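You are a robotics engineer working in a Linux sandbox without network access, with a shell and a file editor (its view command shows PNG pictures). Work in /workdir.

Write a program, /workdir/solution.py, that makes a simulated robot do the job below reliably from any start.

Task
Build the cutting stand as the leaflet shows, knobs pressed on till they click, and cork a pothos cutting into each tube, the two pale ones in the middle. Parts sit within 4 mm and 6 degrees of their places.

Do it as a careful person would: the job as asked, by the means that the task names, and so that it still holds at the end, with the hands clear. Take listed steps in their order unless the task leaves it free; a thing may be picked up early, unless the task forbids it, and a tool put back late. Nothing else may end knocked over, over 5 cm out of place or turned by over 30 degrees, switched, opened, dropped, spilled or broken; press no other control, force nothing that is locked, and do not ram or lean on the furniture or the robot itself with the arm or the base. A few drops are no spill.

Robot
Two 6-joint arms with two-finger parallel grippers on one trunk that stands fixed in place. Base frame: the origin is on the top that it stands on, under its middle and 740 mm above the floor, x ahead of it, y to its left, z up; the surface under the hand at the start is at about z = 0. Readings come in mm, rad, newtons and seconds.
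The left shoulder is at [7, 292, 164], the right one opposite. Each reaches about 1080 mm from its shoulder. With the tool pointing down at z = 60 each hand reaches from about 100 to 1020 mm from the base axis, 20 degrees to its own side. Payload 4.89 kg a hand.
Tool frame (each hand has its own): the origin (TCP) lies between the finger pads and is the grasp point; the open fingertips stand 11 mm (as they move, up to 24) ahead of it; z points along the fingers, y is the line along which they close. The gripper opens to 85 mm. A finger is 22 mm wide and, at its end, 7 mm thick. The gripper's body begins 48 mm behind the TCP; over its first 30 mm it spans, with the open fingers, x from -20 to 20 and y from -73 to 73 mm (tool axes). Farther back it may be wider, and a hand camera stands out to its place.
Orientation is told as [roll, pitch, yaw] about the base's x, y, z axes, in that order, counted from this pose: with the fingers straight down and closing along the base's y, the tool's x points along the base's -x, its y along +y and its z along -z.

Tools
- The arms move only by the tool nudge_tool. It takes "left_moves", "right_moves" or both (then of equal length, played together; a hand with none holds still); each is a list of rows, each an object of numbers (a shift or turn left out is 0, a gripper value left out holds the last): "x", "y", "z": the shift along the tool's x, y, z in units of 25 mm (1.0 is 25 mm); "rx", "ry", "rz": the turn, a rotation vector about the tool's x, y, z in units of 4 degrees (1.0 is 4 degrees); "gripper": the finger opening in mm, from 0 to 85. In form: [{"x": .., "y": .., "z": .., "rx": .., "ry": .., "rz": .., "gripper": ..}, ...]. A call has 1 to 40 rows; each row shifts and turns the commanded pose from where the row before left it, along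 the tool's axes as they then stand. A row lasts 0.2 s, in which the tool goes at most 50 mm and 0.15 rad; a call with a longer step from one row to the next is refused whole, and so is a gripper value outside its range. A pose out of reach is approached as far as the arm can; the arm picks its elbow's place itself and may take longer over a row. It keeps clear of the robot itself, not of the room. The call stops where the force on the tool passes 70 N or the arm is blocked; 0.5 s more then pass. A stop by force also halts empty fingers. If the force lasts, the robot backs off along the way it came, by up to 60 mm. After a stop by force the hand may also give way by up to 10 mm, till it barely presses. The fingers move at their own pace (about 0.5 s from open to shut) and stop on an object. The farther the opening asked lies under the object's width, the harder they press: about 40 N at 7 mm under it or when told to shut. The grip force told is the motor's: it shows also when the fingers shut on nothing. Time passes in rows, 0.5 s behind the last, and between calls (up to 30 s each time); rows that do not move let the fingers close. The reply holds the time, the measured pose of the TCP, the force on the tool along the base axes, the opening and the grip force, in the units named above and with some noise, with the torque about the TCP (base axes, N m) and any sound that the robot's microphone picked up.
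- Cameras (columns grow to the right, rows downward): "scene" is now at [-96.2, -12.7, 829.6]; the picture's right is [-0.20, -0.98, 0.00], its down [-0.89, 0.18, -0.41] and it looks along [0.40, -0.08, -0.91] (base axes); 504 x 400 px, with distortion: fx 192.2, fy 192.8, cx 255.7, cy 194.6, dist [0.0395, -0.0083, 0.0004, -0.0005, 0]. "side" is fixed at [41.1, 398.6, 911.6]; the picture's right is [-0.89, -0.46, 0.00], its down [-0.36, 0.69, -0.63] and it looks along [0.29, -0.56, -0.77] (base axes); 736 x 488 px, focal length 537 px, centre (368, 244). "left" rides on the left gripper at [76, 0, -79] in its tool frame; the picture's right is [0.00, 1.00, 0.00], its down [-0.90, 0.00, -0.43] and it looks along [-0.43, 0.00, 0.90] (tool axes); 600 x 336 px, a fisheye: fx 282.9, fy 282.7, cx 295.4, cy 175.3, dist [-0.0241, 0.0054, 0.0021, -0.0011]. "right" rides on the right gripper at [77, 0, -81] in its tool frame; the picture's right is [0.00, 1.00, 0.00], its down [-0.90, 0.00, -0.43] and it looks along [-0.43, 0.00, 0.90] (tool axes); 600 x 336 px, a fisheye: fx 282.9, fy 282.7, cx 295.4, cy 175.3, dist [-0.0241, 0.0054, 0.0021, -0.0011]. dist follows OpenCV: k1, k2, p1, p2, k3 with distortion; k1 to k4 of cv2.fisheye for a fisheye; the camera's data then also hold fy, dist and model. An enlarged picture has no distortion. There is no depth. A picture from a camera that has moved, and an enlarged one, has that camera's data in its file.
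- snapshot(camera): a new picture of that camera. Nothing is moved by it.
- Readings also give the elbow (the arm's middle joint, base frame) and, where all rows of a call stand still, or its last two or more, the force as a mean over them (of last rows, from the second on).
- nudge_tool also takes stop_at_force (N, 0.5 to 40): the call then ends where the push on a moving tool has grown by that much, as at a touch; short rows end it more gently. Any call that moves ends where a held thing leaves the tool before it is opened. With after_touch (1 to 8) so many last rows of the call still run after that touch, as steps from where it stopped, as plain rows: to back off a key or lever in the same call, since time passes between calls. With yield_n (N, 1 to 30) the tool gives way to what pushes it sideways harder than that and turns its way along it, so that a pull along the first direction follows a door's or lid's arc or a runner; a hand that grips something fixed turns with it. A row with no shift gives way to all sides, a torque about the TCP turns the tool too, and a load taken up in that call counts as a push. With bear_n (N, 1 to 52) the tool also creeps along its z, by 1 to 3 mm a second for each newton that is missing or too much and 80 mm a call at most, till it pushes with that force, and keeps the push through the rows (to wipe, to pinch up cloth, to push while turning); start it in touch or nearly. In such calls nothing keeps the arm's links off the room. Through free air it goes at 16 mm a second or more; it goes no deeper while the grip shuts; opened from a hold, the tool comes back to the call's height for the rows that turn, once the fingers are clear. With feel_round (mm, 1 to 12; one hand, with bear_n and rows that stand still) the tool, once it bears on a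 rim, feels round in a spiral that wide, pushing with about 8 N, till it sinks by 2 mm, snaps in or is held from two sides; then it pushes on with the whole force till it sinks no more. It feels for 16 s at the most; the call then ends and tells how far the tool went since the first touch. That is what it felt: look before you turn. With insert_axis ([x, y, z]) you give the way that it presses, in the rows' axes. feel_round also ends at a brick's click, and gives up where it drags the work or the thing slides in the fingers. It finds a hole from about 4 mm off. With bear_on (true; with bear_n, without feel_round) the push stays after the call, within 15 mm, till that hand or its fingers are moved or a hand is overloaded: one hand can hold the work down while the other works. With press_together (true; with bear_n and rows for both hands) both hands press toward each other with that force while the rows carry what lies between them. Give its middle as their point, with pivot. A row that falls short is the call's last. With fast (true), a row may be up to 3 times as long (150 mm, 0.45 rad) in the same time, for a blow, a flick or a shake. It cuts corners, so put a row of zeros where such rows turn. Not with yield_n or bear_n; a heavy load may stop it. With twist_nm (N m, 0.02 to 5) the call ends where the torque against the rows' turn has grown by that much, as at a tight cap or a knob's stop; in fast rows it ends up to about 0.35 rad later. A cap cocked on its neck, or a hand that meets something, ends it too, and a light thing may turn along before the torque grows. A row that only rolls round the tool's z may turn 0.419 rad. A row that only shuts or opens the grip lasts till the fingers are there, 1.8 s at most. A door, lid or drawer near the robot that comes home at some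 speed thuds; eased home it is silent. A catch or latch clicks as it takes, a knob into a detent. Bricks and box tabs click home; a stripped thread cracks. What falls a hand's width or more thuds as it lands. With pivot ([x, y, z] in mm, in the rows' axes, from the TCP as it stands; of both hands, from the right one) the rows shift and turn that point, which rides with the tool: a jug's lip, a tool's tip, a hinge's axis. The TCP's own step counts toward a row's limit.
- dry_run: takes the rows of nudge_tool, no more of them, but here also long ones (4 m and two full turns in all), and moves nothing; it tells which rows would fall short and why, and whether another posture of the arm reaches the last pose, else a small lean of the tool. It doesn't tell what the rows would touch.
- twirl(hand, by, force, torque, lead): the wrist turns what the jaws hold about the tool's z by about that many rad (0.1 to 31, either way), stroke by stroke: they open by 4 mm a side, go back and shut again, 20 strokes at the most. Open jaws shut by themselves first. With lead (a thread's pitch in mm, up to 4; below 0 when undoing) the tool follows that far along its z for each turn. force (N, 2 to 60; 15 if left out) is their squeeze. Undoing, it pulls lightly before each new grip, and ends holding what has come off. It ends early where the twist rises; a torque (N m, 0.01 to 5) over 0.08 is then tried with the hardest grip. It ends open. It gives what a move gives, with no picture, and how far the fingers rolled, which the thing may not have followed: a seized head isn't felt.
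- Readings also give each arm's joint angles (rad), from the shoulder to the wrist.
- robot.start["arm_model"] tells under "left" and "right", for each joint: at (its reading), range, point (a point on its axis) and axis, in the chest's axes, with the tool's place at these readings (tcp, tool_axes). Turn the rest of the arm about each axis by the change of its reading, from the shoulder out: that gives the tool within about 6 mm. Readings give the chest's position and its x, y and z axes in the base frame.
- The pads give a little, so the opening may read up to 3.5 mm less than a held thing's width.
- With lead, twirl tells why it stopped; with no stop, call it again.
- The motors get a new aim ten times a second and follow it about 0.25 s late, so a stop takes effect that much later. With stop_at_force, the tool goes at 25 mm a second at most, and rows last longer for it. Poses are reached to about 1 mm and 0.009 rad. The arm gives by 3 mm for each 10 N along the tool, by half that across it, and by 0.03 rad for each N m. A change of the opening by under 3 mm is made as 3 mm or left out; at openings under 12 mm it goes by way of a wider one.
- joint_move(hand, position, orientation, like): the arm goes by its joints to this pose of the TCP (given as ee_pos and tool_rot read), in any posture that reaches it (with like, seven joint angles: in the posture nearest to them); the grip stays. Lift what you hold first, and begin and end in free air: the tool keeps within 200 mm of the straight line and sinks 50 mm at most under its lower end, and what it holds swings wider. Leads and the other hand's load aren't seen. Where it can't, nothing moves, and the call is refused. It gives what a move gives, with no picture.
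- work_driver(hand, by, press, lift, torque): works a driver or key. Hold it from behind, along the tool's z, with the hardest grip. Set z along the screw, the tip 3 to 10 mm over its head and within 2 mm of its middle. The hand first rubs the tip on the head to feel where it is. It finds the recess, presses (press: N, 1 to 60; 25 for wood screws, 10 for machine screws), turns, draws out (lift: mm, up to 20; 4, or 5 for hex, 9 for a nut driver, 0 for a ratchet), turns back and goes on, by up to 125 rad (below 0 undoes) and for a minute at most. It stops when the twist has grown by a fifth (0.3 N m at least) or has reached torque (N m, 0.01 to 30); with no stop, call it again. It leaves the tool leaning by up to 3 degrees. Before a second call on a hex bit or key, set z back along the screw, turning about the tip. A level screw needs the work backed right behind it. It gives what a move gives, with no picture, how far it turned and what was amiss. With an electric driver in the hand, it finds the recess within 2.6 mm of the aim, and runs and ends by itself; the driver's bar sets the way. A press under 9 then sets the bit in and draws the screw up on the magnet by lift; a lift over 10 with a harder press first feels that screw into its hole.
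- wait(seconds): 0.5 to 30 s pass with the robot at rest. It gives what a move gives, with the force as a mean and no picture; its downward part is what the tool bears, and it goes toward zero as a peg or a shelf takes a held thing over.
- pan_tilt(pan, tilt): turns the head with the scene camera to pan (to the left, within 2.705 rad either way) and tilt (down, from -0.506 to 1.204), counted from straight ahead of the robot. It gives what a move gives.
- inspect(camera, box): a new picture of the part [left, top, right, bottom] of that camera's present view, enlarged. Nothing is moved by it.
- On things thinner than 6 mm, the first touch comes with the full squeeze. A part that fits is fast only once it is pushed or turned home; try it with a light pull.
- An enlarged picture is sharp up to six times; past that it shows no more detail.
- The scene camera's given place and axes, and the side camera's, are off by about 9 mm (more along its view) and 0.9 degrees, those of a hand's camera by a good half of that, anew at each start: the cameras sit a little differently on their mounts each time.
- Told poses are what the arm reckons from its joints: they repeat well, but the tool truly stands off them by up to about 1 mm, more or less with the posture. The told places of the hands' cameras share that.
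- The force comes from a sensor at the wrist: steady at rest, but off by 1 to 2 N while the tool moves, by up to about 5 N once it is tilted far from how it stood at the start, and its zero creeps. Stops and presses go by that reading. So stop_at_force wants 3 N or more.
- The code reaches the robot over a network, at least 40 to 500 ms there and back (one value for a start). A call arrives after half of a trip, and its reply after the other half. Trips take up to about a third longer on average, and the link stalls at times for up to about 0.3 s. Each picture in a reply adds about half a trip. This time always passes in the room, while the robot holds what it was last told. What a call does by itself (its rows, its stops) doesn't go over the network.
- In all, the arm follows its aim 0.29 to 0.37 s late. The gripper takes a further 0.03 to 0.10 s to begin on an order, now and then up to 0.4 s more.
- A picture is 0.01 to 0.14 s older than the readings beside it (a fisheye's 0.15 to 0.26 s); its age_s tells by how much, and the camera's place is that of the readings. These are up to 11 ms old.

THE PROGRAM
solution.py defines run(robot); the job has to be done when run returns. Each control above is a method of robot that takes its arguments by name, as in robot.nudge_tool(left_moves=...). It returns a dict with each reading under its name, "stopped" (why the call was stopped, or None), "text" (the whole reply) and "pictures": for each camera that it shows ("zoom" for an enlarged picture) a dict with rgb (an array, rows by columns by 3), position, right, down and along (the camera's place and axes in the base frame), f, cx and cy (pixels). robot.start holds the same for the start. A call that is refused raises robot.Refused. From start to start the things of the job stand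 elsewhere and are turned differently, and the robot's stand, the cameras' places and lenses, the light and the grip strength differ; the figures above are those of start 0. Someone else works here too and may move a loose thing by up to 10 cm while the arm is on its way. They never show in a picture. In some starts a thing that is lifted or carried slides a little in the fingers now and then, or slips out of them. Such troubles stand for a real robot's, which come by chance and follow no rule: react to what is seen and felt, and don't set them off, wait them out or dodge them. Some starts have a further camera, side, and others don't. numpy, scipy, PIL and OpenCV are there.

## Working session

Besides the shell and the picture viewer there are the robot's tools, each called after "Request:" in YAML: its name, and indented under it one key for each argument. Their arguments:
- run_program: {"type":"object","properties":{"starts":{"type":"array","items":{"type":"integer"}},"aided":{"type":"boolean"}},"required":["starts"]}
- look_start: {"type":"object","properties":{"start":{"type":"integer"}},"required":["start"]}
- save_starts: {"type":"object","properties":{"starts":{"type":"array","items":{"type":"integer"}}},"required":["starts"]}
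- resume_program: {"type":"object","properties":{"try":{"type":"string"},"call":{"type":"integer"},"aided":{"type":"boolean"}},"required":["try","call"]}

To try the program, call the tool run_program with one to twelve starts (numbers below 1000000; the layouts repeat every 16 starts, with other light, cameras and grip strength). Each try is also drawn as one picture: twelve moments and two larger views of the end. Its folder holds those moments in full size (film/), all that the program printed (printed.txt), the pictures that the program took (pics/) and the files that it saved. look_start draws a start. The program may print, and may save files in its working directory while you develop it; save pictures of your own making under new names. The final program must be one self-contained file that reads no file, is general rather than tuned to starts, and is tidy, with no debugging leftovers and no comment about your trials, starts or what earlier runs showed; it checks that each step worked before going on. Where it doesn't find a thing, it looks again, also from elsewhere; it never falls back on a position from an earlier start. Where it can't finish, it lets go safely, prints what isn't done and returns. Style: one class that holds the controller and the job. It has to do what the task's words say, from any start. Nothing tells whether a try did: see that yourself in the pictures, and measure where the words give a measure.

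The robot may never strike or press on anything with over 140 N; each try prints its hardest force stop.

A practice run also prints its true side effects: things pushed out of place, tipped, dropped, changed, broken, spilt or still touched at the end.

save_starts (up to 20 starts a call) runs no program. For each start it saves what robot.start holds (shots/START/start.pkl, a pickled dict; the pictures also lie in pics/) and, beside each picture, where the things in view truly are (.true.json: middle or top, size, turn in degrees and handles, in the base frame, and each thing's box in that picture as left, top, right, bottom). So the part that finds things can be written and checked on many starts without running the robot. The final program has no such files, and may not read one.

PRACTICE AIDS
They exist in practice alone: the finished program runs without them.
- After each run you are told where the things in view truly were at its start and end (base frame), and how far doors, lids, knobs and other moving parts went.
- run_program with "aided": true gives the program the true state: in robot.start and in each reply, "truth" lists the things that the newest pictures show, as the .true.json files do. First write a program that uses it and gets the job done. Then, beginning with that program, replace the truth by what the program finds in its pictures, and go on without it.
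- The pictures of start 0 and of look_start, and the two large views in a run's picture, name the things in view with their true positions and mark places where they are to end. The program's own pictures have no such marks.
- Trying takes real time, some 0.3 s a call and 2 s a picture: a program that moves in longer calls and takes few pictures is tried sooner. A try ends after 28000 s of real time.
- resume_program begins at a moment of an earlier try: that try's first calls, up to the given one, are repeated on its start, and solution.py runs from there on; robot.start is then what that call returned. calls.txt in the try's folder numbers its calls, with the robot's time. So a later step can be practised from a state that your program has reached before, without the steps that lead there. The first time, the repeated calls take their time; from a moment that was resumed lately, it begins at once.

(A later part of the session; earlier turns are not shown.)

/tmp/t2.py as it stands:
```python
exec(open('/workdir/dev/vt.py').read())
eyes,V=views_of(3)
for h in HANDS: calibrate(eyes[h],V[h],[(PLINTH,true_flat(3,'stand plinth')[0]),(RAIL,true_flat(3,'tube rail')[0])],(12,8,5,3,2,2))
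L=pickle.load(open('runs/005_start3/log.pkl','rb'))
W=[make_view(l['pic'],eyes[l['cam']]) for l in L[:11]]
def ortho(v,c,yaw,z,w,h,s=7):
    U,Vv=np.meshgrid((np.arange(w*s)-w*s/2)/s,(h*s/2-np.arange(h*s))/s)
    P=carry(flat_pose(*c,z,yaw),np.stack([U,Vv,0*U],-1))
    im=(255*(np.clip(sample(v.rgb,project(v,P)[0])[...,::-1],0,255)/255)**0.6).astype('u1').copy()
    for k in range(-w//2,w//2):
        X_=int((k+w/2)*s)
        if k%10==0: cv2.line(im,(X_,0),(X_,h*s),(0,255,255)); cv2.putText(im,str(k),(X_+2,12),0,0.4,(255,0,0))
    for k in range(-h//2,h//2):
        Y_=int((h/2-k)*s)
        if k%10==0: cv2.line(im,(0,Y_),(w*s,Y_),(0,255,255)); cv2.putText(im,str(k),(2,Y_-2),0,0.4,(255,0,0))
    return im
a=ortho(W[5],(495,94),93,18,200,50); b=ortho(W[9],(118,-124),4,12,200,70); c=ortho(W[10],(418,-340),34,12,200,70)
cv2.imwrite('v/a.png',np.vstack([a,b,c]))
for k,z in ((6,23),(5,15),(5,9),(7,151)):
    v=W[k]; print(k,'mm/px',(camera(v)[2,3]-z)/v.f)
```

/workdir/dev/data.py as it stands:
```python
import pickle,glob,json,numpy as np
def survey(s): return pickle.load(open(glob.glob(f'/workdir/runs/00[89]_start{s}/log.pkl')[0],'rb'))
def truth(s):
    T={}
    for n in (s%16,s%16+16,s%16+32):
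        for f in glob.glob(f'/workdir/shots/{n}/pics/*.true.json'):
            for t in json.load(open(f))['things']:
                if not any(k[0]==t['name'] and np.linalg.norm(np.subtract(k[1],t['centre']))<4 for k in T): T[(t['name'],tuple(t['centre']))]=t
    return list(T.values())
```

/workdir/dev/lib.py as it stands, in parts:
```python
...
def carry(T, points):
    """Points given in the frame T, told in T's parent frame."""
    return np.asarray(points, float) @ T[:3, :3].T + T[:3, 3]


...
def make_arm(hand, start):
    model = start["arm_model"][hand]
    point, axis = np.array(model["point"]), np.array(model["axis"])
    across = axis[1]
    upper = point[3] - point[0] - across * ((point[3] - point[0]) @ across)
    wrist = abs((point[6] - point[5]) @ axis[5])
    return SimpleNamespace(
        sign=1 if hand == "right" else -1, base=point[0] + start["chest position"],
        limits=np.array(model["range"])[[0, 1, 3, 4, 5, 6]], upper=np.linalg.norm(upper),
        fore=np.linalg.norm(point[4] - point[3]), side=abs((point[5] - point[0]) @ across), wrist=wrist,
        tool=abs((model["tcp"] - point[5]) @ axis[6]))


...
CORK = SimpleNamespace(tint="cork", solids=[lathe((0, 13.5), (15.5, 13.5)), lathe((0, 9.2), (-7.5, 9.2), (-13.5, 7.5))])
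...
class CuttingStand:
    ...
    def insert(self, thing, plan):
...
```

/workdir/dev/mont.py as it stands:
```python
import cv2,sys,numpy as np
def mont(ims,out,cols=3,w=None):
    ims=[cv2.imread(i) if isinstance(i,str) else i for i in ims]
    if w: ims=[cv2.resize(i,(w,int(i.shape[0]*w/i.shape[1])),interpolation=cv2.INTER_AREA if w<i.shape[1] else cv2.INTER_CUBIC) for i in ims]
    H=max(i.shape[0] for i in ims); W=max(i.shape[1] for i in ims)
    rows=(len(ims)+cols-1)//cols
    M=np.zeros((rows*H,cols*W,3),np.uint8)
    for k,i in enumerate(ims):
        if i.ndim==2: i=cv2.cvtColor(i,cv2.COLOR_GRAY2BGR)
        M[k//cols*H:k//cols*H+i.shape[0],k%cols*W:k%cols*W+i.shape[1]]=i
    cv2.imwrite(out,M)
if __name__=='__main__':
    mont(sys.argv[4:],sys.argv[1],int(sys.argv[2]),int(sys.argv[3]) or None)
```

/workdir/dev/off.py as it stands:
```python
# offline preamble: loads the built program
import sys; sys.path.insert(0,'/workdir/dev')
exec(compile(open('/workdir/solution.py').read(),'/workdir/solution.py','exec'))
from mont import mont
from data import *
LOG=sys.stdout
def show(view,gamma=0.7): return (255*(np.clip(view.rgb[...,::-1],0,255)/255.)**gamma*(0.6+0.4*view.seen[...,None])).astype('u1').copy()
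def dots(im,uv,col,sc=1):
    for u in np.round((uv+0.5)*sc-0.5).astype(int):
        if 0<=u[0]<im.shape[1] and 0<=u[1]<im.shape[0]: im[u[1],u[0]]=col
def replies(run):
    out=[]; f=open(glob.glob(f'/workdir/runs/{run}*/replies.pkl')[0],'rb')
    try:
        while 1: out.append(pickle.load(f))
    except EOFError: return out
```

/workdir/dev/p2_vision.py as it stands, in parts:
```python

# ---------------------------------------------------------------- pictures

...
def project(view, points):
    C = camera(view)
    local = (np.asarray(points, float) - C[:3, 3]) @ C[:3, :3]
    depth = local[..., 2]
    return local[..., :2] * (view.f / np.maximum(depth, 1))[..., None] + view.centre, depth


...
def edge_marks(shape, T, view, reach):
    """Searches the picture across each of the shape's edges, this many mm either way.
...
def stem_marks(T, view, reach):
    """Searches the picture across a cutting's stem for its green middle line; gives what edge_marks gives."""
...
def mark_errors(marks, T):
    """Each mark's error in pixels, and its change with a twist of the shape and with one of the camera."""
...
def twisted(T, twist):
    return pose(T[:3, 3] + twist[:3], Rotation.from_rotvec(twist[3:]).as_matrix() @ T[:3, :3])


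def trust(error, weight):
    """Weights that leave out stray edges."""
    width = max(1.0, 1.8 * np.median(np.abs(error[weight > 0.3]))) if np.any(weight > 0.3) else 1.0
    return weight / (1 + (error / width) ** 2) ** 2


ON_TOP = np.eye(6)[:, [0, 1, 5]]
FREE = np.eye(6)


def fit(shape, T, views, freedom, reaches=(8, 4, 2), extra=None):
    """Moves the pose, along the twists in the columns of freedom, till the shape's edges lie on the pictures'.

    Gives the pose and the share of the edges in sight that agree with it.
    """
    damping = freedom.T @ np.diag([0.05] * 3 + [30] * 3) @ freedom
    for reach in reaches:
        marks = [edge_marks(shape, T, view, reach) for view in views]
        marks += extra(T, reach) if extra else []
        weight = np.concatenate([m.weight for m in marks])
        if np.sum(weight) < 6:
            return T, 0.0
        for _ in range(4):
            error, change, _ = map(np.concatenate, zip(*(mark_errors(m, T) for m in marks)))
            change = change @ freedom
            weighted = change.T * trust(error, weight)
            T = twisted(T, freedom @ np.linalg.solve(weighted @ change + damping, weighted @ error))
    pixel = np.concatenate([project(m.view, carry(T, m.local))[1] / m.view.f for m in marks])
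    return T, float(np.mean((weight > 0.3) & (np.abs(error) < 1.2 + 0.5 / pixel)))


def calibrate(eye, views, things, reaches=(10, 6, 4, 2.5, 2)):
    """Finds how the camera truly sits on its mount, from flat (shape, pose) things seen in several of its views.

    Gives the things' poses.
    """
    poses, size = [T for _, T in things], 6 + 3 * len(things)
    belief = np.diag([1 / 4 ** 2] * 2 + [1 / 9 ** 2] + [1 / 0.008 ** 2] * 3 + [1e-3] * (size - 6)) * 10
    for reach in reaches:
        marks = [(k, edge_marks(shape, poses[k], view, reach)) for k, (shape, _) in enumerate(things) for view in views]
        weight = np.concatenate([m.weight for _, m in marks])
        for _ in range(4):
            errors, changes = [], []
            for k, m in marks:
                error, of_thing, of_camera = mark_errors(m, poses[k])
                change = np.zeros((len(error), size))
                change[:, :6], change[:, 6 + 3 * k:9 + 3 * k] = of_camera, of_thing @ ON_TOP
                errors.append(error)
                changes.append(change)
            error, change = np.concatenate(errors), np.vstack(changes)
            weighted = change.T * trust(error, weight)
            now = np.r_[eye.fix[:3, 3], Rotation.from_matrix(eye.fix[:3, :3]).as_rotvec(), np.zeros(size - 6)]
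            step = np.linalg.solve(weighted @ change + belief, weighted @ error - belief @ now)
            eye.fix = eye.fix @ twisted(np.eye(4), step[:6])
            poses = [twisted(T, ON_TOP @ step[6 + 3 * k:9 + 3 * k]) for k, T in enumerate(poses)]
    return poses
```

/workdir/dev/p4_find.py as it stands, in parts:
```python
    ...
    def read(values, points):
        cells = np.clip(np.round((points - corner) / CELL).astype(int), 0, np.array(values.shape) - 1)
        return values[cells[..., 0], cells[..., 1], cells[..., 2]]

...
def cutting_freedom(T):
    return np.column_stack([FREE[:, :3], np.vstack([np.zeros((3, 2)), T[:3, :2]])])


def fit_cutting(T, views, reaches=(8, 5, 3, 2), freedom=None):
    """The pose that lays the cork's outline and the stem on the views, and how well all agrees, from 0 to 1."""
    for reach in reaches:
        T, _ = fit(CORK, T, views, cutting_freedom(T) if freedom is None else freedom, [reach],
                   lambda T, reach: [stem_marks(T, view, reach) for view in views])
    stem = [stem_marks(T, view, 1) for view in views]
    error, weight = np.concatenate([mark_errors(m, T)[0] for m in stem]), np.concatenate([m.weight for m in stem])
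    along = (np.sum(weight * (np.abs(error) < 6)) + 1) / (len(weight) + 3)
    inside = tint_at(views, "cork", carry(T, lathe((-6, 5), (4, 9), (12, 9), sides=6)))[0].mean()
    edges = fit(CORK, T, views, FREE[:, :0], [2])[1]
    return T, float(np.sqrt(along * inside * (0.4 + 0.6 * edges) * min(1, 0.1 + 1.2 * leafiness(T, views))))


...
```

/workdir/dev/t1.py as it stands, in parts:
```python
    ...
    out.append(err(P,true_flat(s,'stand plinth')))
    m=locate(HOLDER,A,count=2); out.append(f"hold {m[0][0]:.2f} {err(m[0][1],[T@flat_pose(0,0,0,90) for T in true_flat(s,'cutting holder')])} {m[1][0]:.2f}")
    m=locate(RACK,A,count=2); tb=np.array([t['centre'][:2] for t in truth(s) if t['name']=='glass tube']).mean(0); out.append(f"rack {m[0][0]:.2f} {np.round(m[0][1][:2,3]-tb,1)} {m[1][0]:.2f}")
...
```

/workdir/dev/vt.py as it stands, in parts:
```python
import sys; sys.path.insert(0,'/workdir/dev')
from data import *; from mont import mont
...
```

View /workdir/v/m.png

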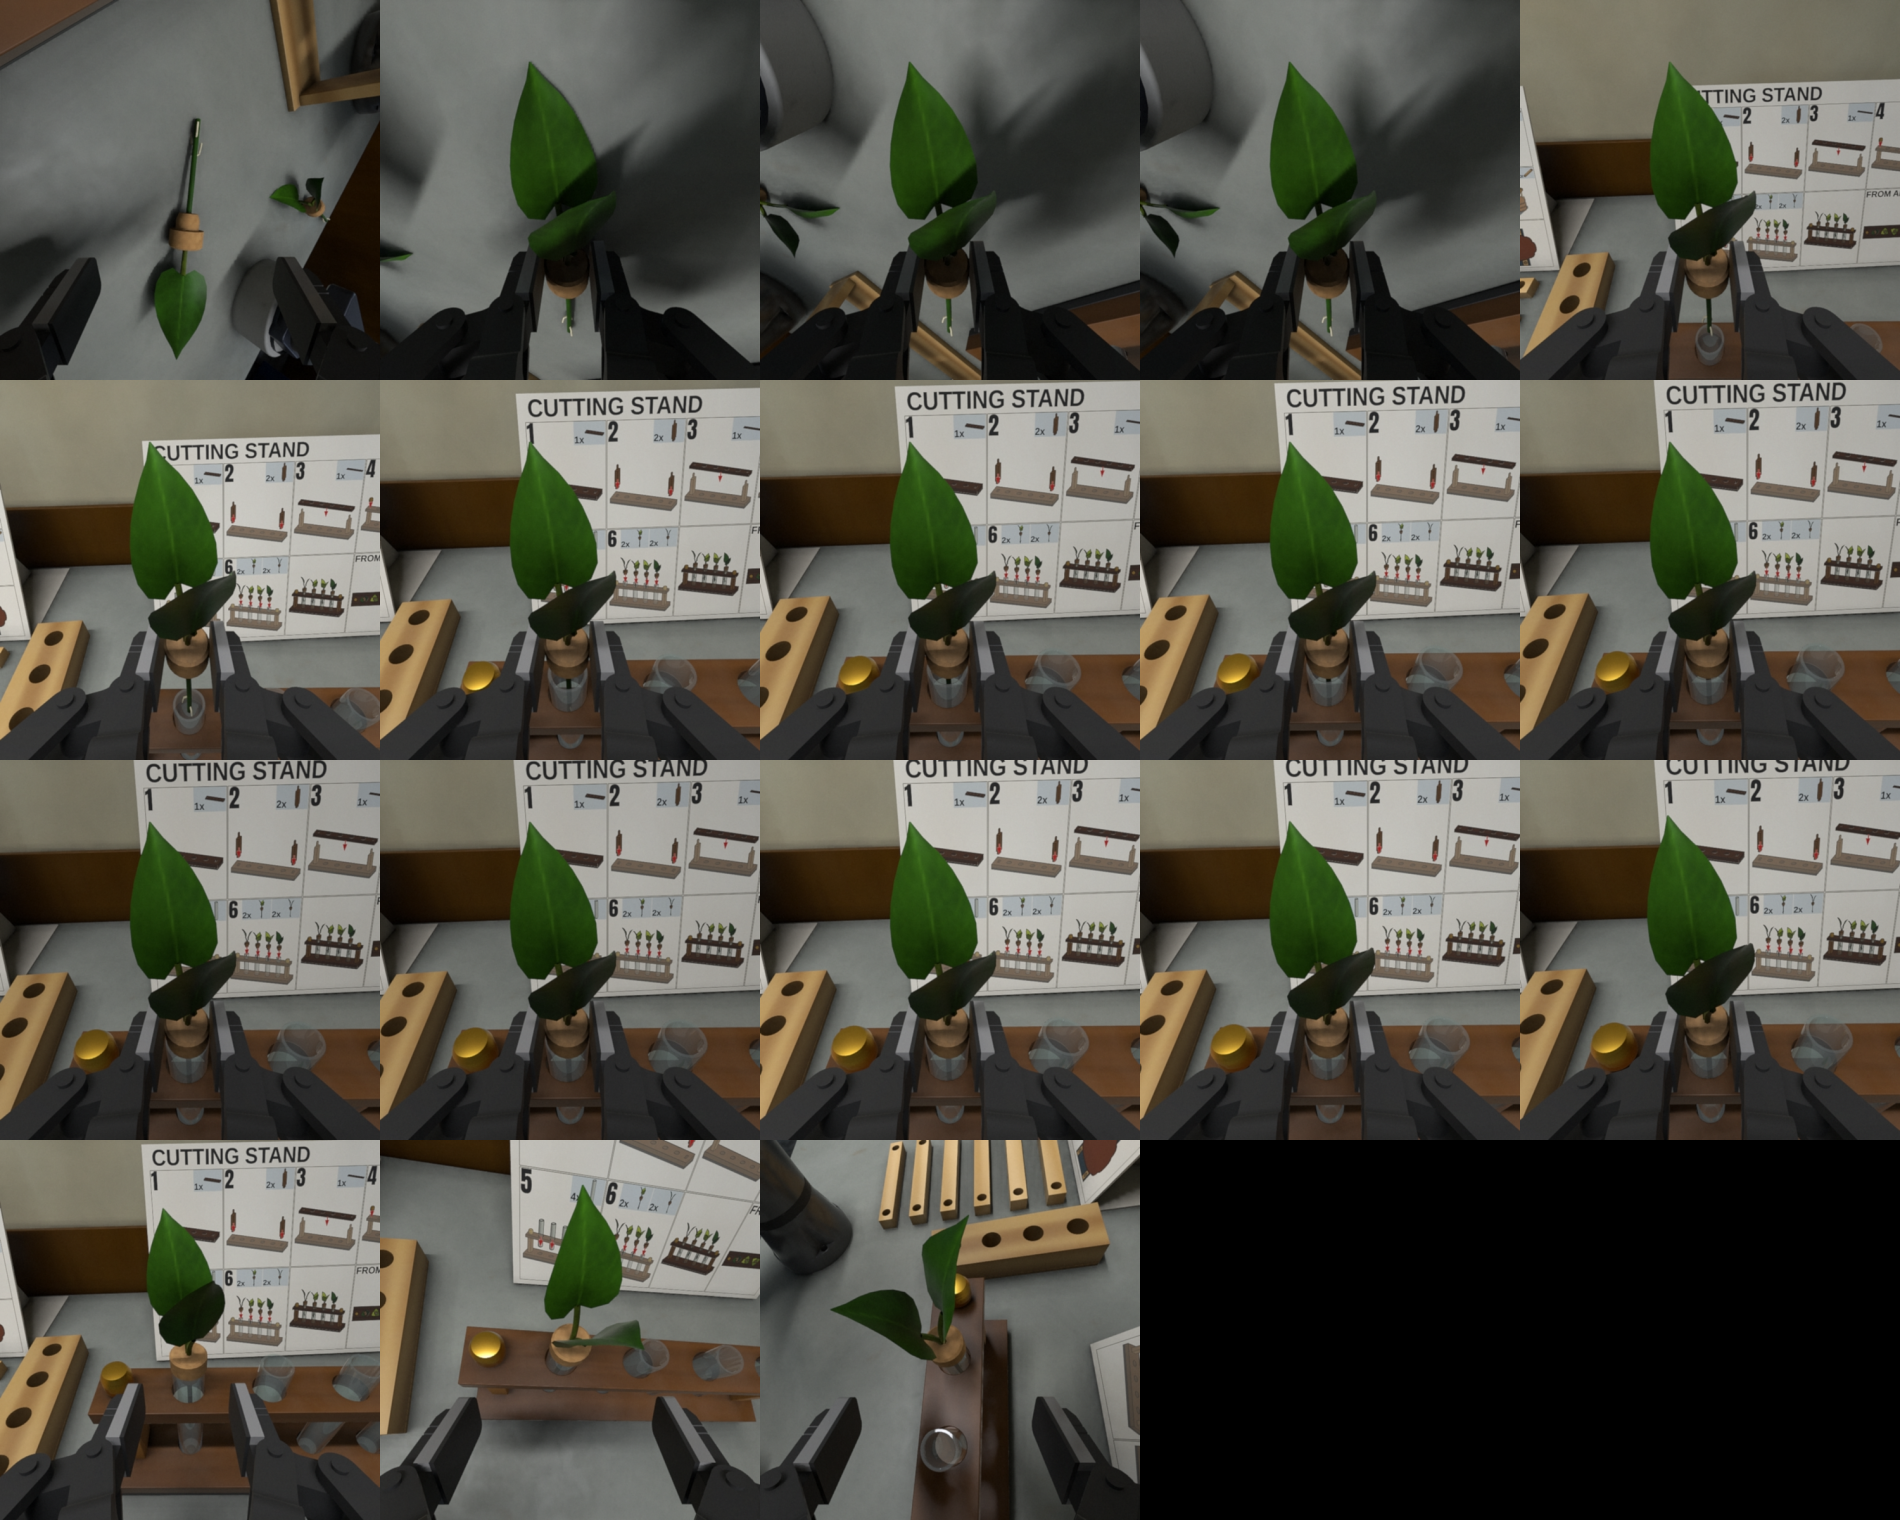

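```bash
cd /workdir/dev
cat prep.py vt.py t2.py; python3 - <<'EOF'
import sys; sys.path.insert(0,'/workdir/dev')
from data import *
for s in range(16):
    st=pickle.load(open(f'/workdir/shots/{s}/start.pkl','rb'))
    b=[np.round(np.array(st['arm_model'][h]['point'][0])+st['chest position']).astype(int).tolist() for h in ('left','right')]
    T=truth(s)
    print(s,b[1],' '.join(t['name'][:1].upper()+str([int(v) for v in t['centre']]).replace(' ','') for t in T if 'pothos' in t['name'] or 'knob' in t['name']), 'H',[ (t['centre'][:2],t.get('turn')) for t in T if t['name']=='cutting holder'])
print(T[0])
EOF
```

```text
exec(open('/workdir/dev/vt.py').read())
def prep(s):
    import os
    eyes,V=views_of(s); A=V['left']+V['right']; f=f'/tmp/prep{s}.pkl'
    if os.path.exists(f):
        d=pickle.load(open(f,'rb'))
        for h in HANDS: eyes[h].fix=d['fix'][h]
        return A,d
    P=matches(PLINTH,A,((0,600),(-300,300)))[0][1]; R=matches(RAIL,A,((0,600),(-300,300)))[0][1]
    for h in HANDS: P,R=calibrate(eyes[h],V[h],[(PLINTH,P),(RAIL,R)])
    d=dict(plinth=P,rail=R,holder=locate(HOLDER,A)[0][1],rack=locate(RACK,A)[0][1],uprights=[T for _,T in locate(UPRIGHT,A,2)],knobs=[T for sc,T in locate(KNOB,A,2,rests=KNOB.rests[:1]) if sc>0.55],
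       leaflet=matches(LEAFLET,A,((400,650),(-300,250)),turns=(-15,15))[0][1],fix={h:eyes[h].fix for h in HANDS})
    pickle.dump(d,open(f,'wb')); return A,d
def opx(p,area,sc=1): return (int(sc*((area[1][1]-p[1])/CELL)),int(sc*((area[0][1]-p[0])/CELL)))
import sys; sys.path.insert(0,'/workdir/dev')
from data import *; from mont import mont
import glob
for f in sorted(glob.glob('/workdir/dev/p[1-4]_*.py')):
    if 'tmp' not in f: exec(compile(open(f).read(),f,'exec'))
def finger_mask(pic,mount,opening):
    T=told_camera(pic)@np.linalg.inv(mount); b=np.vstack([pad_balls(opening),hand_balls(opening)[7:]])
    return np.column_stack([carry(T,b[:,:3]),b[:,3]+6])
def views_of(s):
    eyes={h:SimpleNamespace(fix=np.eye(4),cast=None) for h in HANDS}; V={h:[] for h in HANDS}
    for l in survey(s): V[l['hand']].append(make_view(l['pic'],eyes[l['hand']],[finger_mask(l['pic'],l['mount'],85)]))
    return eyes,V
def true_flat(s,name,z=0): return [flat_pose(*t['centre'][:2],z,t['yaw']) for t in truth(s) if t['name']==name]
def show(view,gamma=0.7): return (255*(np.clip(view.rgb[...,::-1],0,255)/255.)**gamma*(0.6+0.4*view.seen[...,None])).astype('u1').copy()
def dots(im,uv,col,sc=1):
    for u in np.round((uv+0.5)*sc-0.5).astype(int):
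        if 0<=u[0]<im.shape[1] and 0<=u[1]<im.shape[0]: im[u[1],u[0]]=col
def ortho_rgb(views,z,area=None):
    P=ground(area or TABLE,z); tot=0; cnt=0
    for v in views:
        uv=project(v,P)[0]; s=sample(v.seen,uv)[...,None].astype('f4'); tot=tot+s*sample(v.rgb,uv); cnt=cnt+s
    return (255*(np.clip(tot/np.maximum(cnt,1),0,255)[::-1,::-1,::-1]/255)**0.7).astype('u1')
def ortho_t(views,name,z,area=None): return (255*tint_at(views,name,ground(area or TABLE,z))[0][::-1,::-1]).astype('u1')
exec(open('/workdir/dev/prep.py').read())
import time
for s in map(int,sys.argv[1:]):
    A,d=prep(s); t0=time.time()
    for v in A: veil(v,boxes(HOLDER,d['holder'])+leaflet_blocks(d['leaflet'])+boxes(PLINTH,d['plinth']))
    m=find_cuttings(A,((0,660),(-520,150)),[d['holder']@pose((x,0,102)) for x in (-108,-36,36,108)])
    tc=[t for t in truth(s) if 'pothos' in t['name']]
    o=[]
    for sc,T in m[:7]:
        c=carry(T,(0,0,3)); e=[np.linalg.norm(c-t['centre']) for t in tc]; k=int(np.argmin(e))
        o.append(f"{sc:.2f}:{k}{tc[k]['name'][0]}{shade_of(T,A)[0]}/{e[k]:.0f}/{angle_between(T[:3,2],Z)-tc[k]['tilt']:.0f}")
    W=find_walls(A)
    print(s,*o,W[0][0][0,3]-500,W[1][0][1,3]+500,'%.0fs'%(time.time()-t0),flush=True)
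    pickle.dump(m,open(f'/tmp/cut{s}.pkl','wb'))
0 [60, -420, 164] D[194,-364,94] P[351,-456,20] P[446,-486,12] D[457,-282,25] B[61,91,12] B[163,-32,12] H [([346.0, -322.0], None)]
1 [60, -420, 164] D[303,-261,15] P[224,-372,19] P[456,-321,101] D[568,-301,14] B[101,106,12] B[156,42,12] H [([354.0, -320.0], None)]
2 [60, -420, 164] D[196,-24,30] P[149,-172,19] P[547,-376,11] D[505,-414,26] B[254,196,12] B[109,197,12] H []
3 [60, -420, 164] D[113,-241,14] P[313,-220,101] P[418,-340,12] D[118,-124,14] B[179,344,12] B[131,160,12] H [([354.0, -220.0], None)]
4 [60, -420, 164] D[153,-123,14] P[114,23,33] P[626,-215,12] D[357,-277,21] B[91,25,12] B[88,195,12] H [([353.0, -242.0], None)]
5 [60, -420, 164] D[11,-146,14] P[247,-229,101] P[430,-387,12] D[170,20,14] B[191,260,12] B[36,123,12] H [([287.0, -237.0], None)]
6 [60, -420, 164] D[153,-11,19] P[358,-154,36] P[483,-331,101] D[192,-271,14] B[224,226,12] B[107,-109,12] H []
7 [60, -420, 164] D[123,87,19] P[201,-110,28] P[404,-233,101] D[448,-341,14] B[186,358,12] B[240,355,12] H []
8 [60, -420, 164] D[214,-256,14] P[183,-204,16] P[527,-217,19] D[218,-166,23] B[277,5,12] B[152,294,12] H [([340.0, -317.0], None)]
9 [60, -420, 164] D[296,-382,14] P[275,-257,101] P[395,-347,12] D[387,-408,14] B[95,-108,12] B[97,224,12] H [([316.0, -257.0], None)]
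10 [60, -420, 164] D[167,-154,19] P[145,-140,20] P[453,-483,12] D[601,-250,16] B[84,203,12] B[113,-50,12] H [([354.0, -320.0], None)]
11 [60, -420, 164] D[242,-53,45] P[229,-35,27] P[592,-177,19] D[250,112,29] B[131,280,12] B[123,160,12] H []
12 [60, -420, 164] D[424,-253,62] P[75,-183,19] P[541,-330,19] D[345,-394,69] B[64,207,12] B[158,91,12] H []
13 [60, -420, 164] D[278,-260,14] P[299,-220,12] P[533,-478,12] D[297,-124,28] B[110,194,12] B[193,187,12] H [([459.0, -346.0], None)]
14 [60, -420, 164] D[189,-20,32] P[174,-268,11] P[420,-157,9] D[271,-310,14] B[146,309,12] B[-60,310,12] H []
15 [60, -420, 164] D[267,-374,14] P[81,-196,19] P[486,-278,19] D[183,-191,14] B[202,209,12] B[86,-4,12] H []
{'name': 'stand plinth', 'centre': [352.0, -82.0, 14.0], 'size': [360.0, 90.0, 28.0], 'yaw': -89.0, 'tilt': 0, 'foot_top_z': [0.0, 28.0], 'box': [262, 198, 372, 385]}
```

```bash
cd /workdir/dev; mkdir -p old; cp p*.py old/
python3 - <<'EOF'
import re
s=open('p2_vision.py').read()
old=s[s.index('def fit(shape'):s.index('def calibrate')]
new='''def twist_between(A, B):
    return np.r_[B[:3, 3] - A[:3, 3], Rotation.from_matrix(B[:3, :3] @ A[:3, :3].T).as_rotvec()]


def fit(shape, T, views, freedom, reaches=(8, 4, 2), extra=None, firmness=0.0, anchor=None):
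    """Moves the pose, along the twists in the columns of freedom, till the shape's edges lie on the pictures'.

    A spring of this firmness draws it to the anchor, or to where it began.
    Gives the pose and the share of the edges in sight that agree with it; -1 if hardly any is in sight.
    """
    anchor = T if anchor is None else anchor
    spring, damping = (freedom.T * np.repeat(weights, 3) for weights in ((firmness, 50 ** 2 * firmness), (0.05, 30)))
    for reach in reaches:
        marks = [edge_marks(shape, T, view, reach) for view in views]
        marks += extra(T, reach) if extra else []
        weight = np.concatenate([m.weight for m in marks] + [np.zeros(0)])
        if np.sum(weight) < 6:
            return T, 0.0 if len(weight) > 12 else -1.0
        for _ in range(4):
            error, change, _ = map(np.concatenate, zip(*(mark_errors(m, T) for m in marks)))
            change = change @ freedom
            weighted = change.T * trust(error, weight)
            pull = weighted @ error - spring @ twist_between(anchor, T)
            T = twisted(T, freedom @ np.linalg.solve(weighted @ change + (spring + damping) @ freedom, pull))
    pixel = np.concatenate([project(m.view, carry(T, m.local))[1] / m.view.f for m in marks])
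    return T, float(np.mean((weight > 0.3) & (np.abs(error) < 1.2 + 0.5 / pixel)))


'''
s=s.replace(old,new).replace('FREE = np.eye(6)\n','FREE = np.eye(6)\nFIXED = FREE[:, :0]\n')
open('p2_vision.py','w').write(s)

s=open('p4_find.py').read()
s=s.replace('''def fit_cutting(T, views, reaches=(8, 5, 3, 2), freedom=None):
    """The pose that lays the cork's outline and the stem on the views, and how well all agrees, from 0 to 1."""
    for reach in reaches:
        T, _ = fit(CORK, T, views, cutting_freedom(T) if freedom is None else freedom, [reach],
                   lambda T, reach: [stem_marks(T, view, reach) for view in views])
''','''def fit_cutting(T, views, reaches=(8, 5, 3, 2), freedom=None, firmness=0.0):
    """The pose that lays the cork's outline and the stem on the views, and how well all agrees, from 0 to 1."""
    anchor = T
    for reach in reaches:
        T, _ = fit(CORK, T, views, cutting_freedom(T) if freedom is None else freedom, [reach],
                   lambda T, reach: [stem_marks(T, view, reach) for view in views], firmness, anchor)
''').replace('edges = fit(CORK, T, views, FREE[:, :0], [2])[1]','edges = max(fit(CORK, T, views, FIXED, [2])[1], 0)')
open('p4_find.py','w').write(s)
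EOF
cd /workdir; python3 - <<'EOF'
exec(open('/workdir/dev/off.py').read())
R=replies('010')
P=[(n,r['pictures']['zoom']) for n,name,k,r in R if name=='inspect']
print(len(P))
mont([p['rgb'][...,::-1] for n,p in P[15:19]],'/workdir/v/m.png',4,480)
EOF
```

```text
23
```

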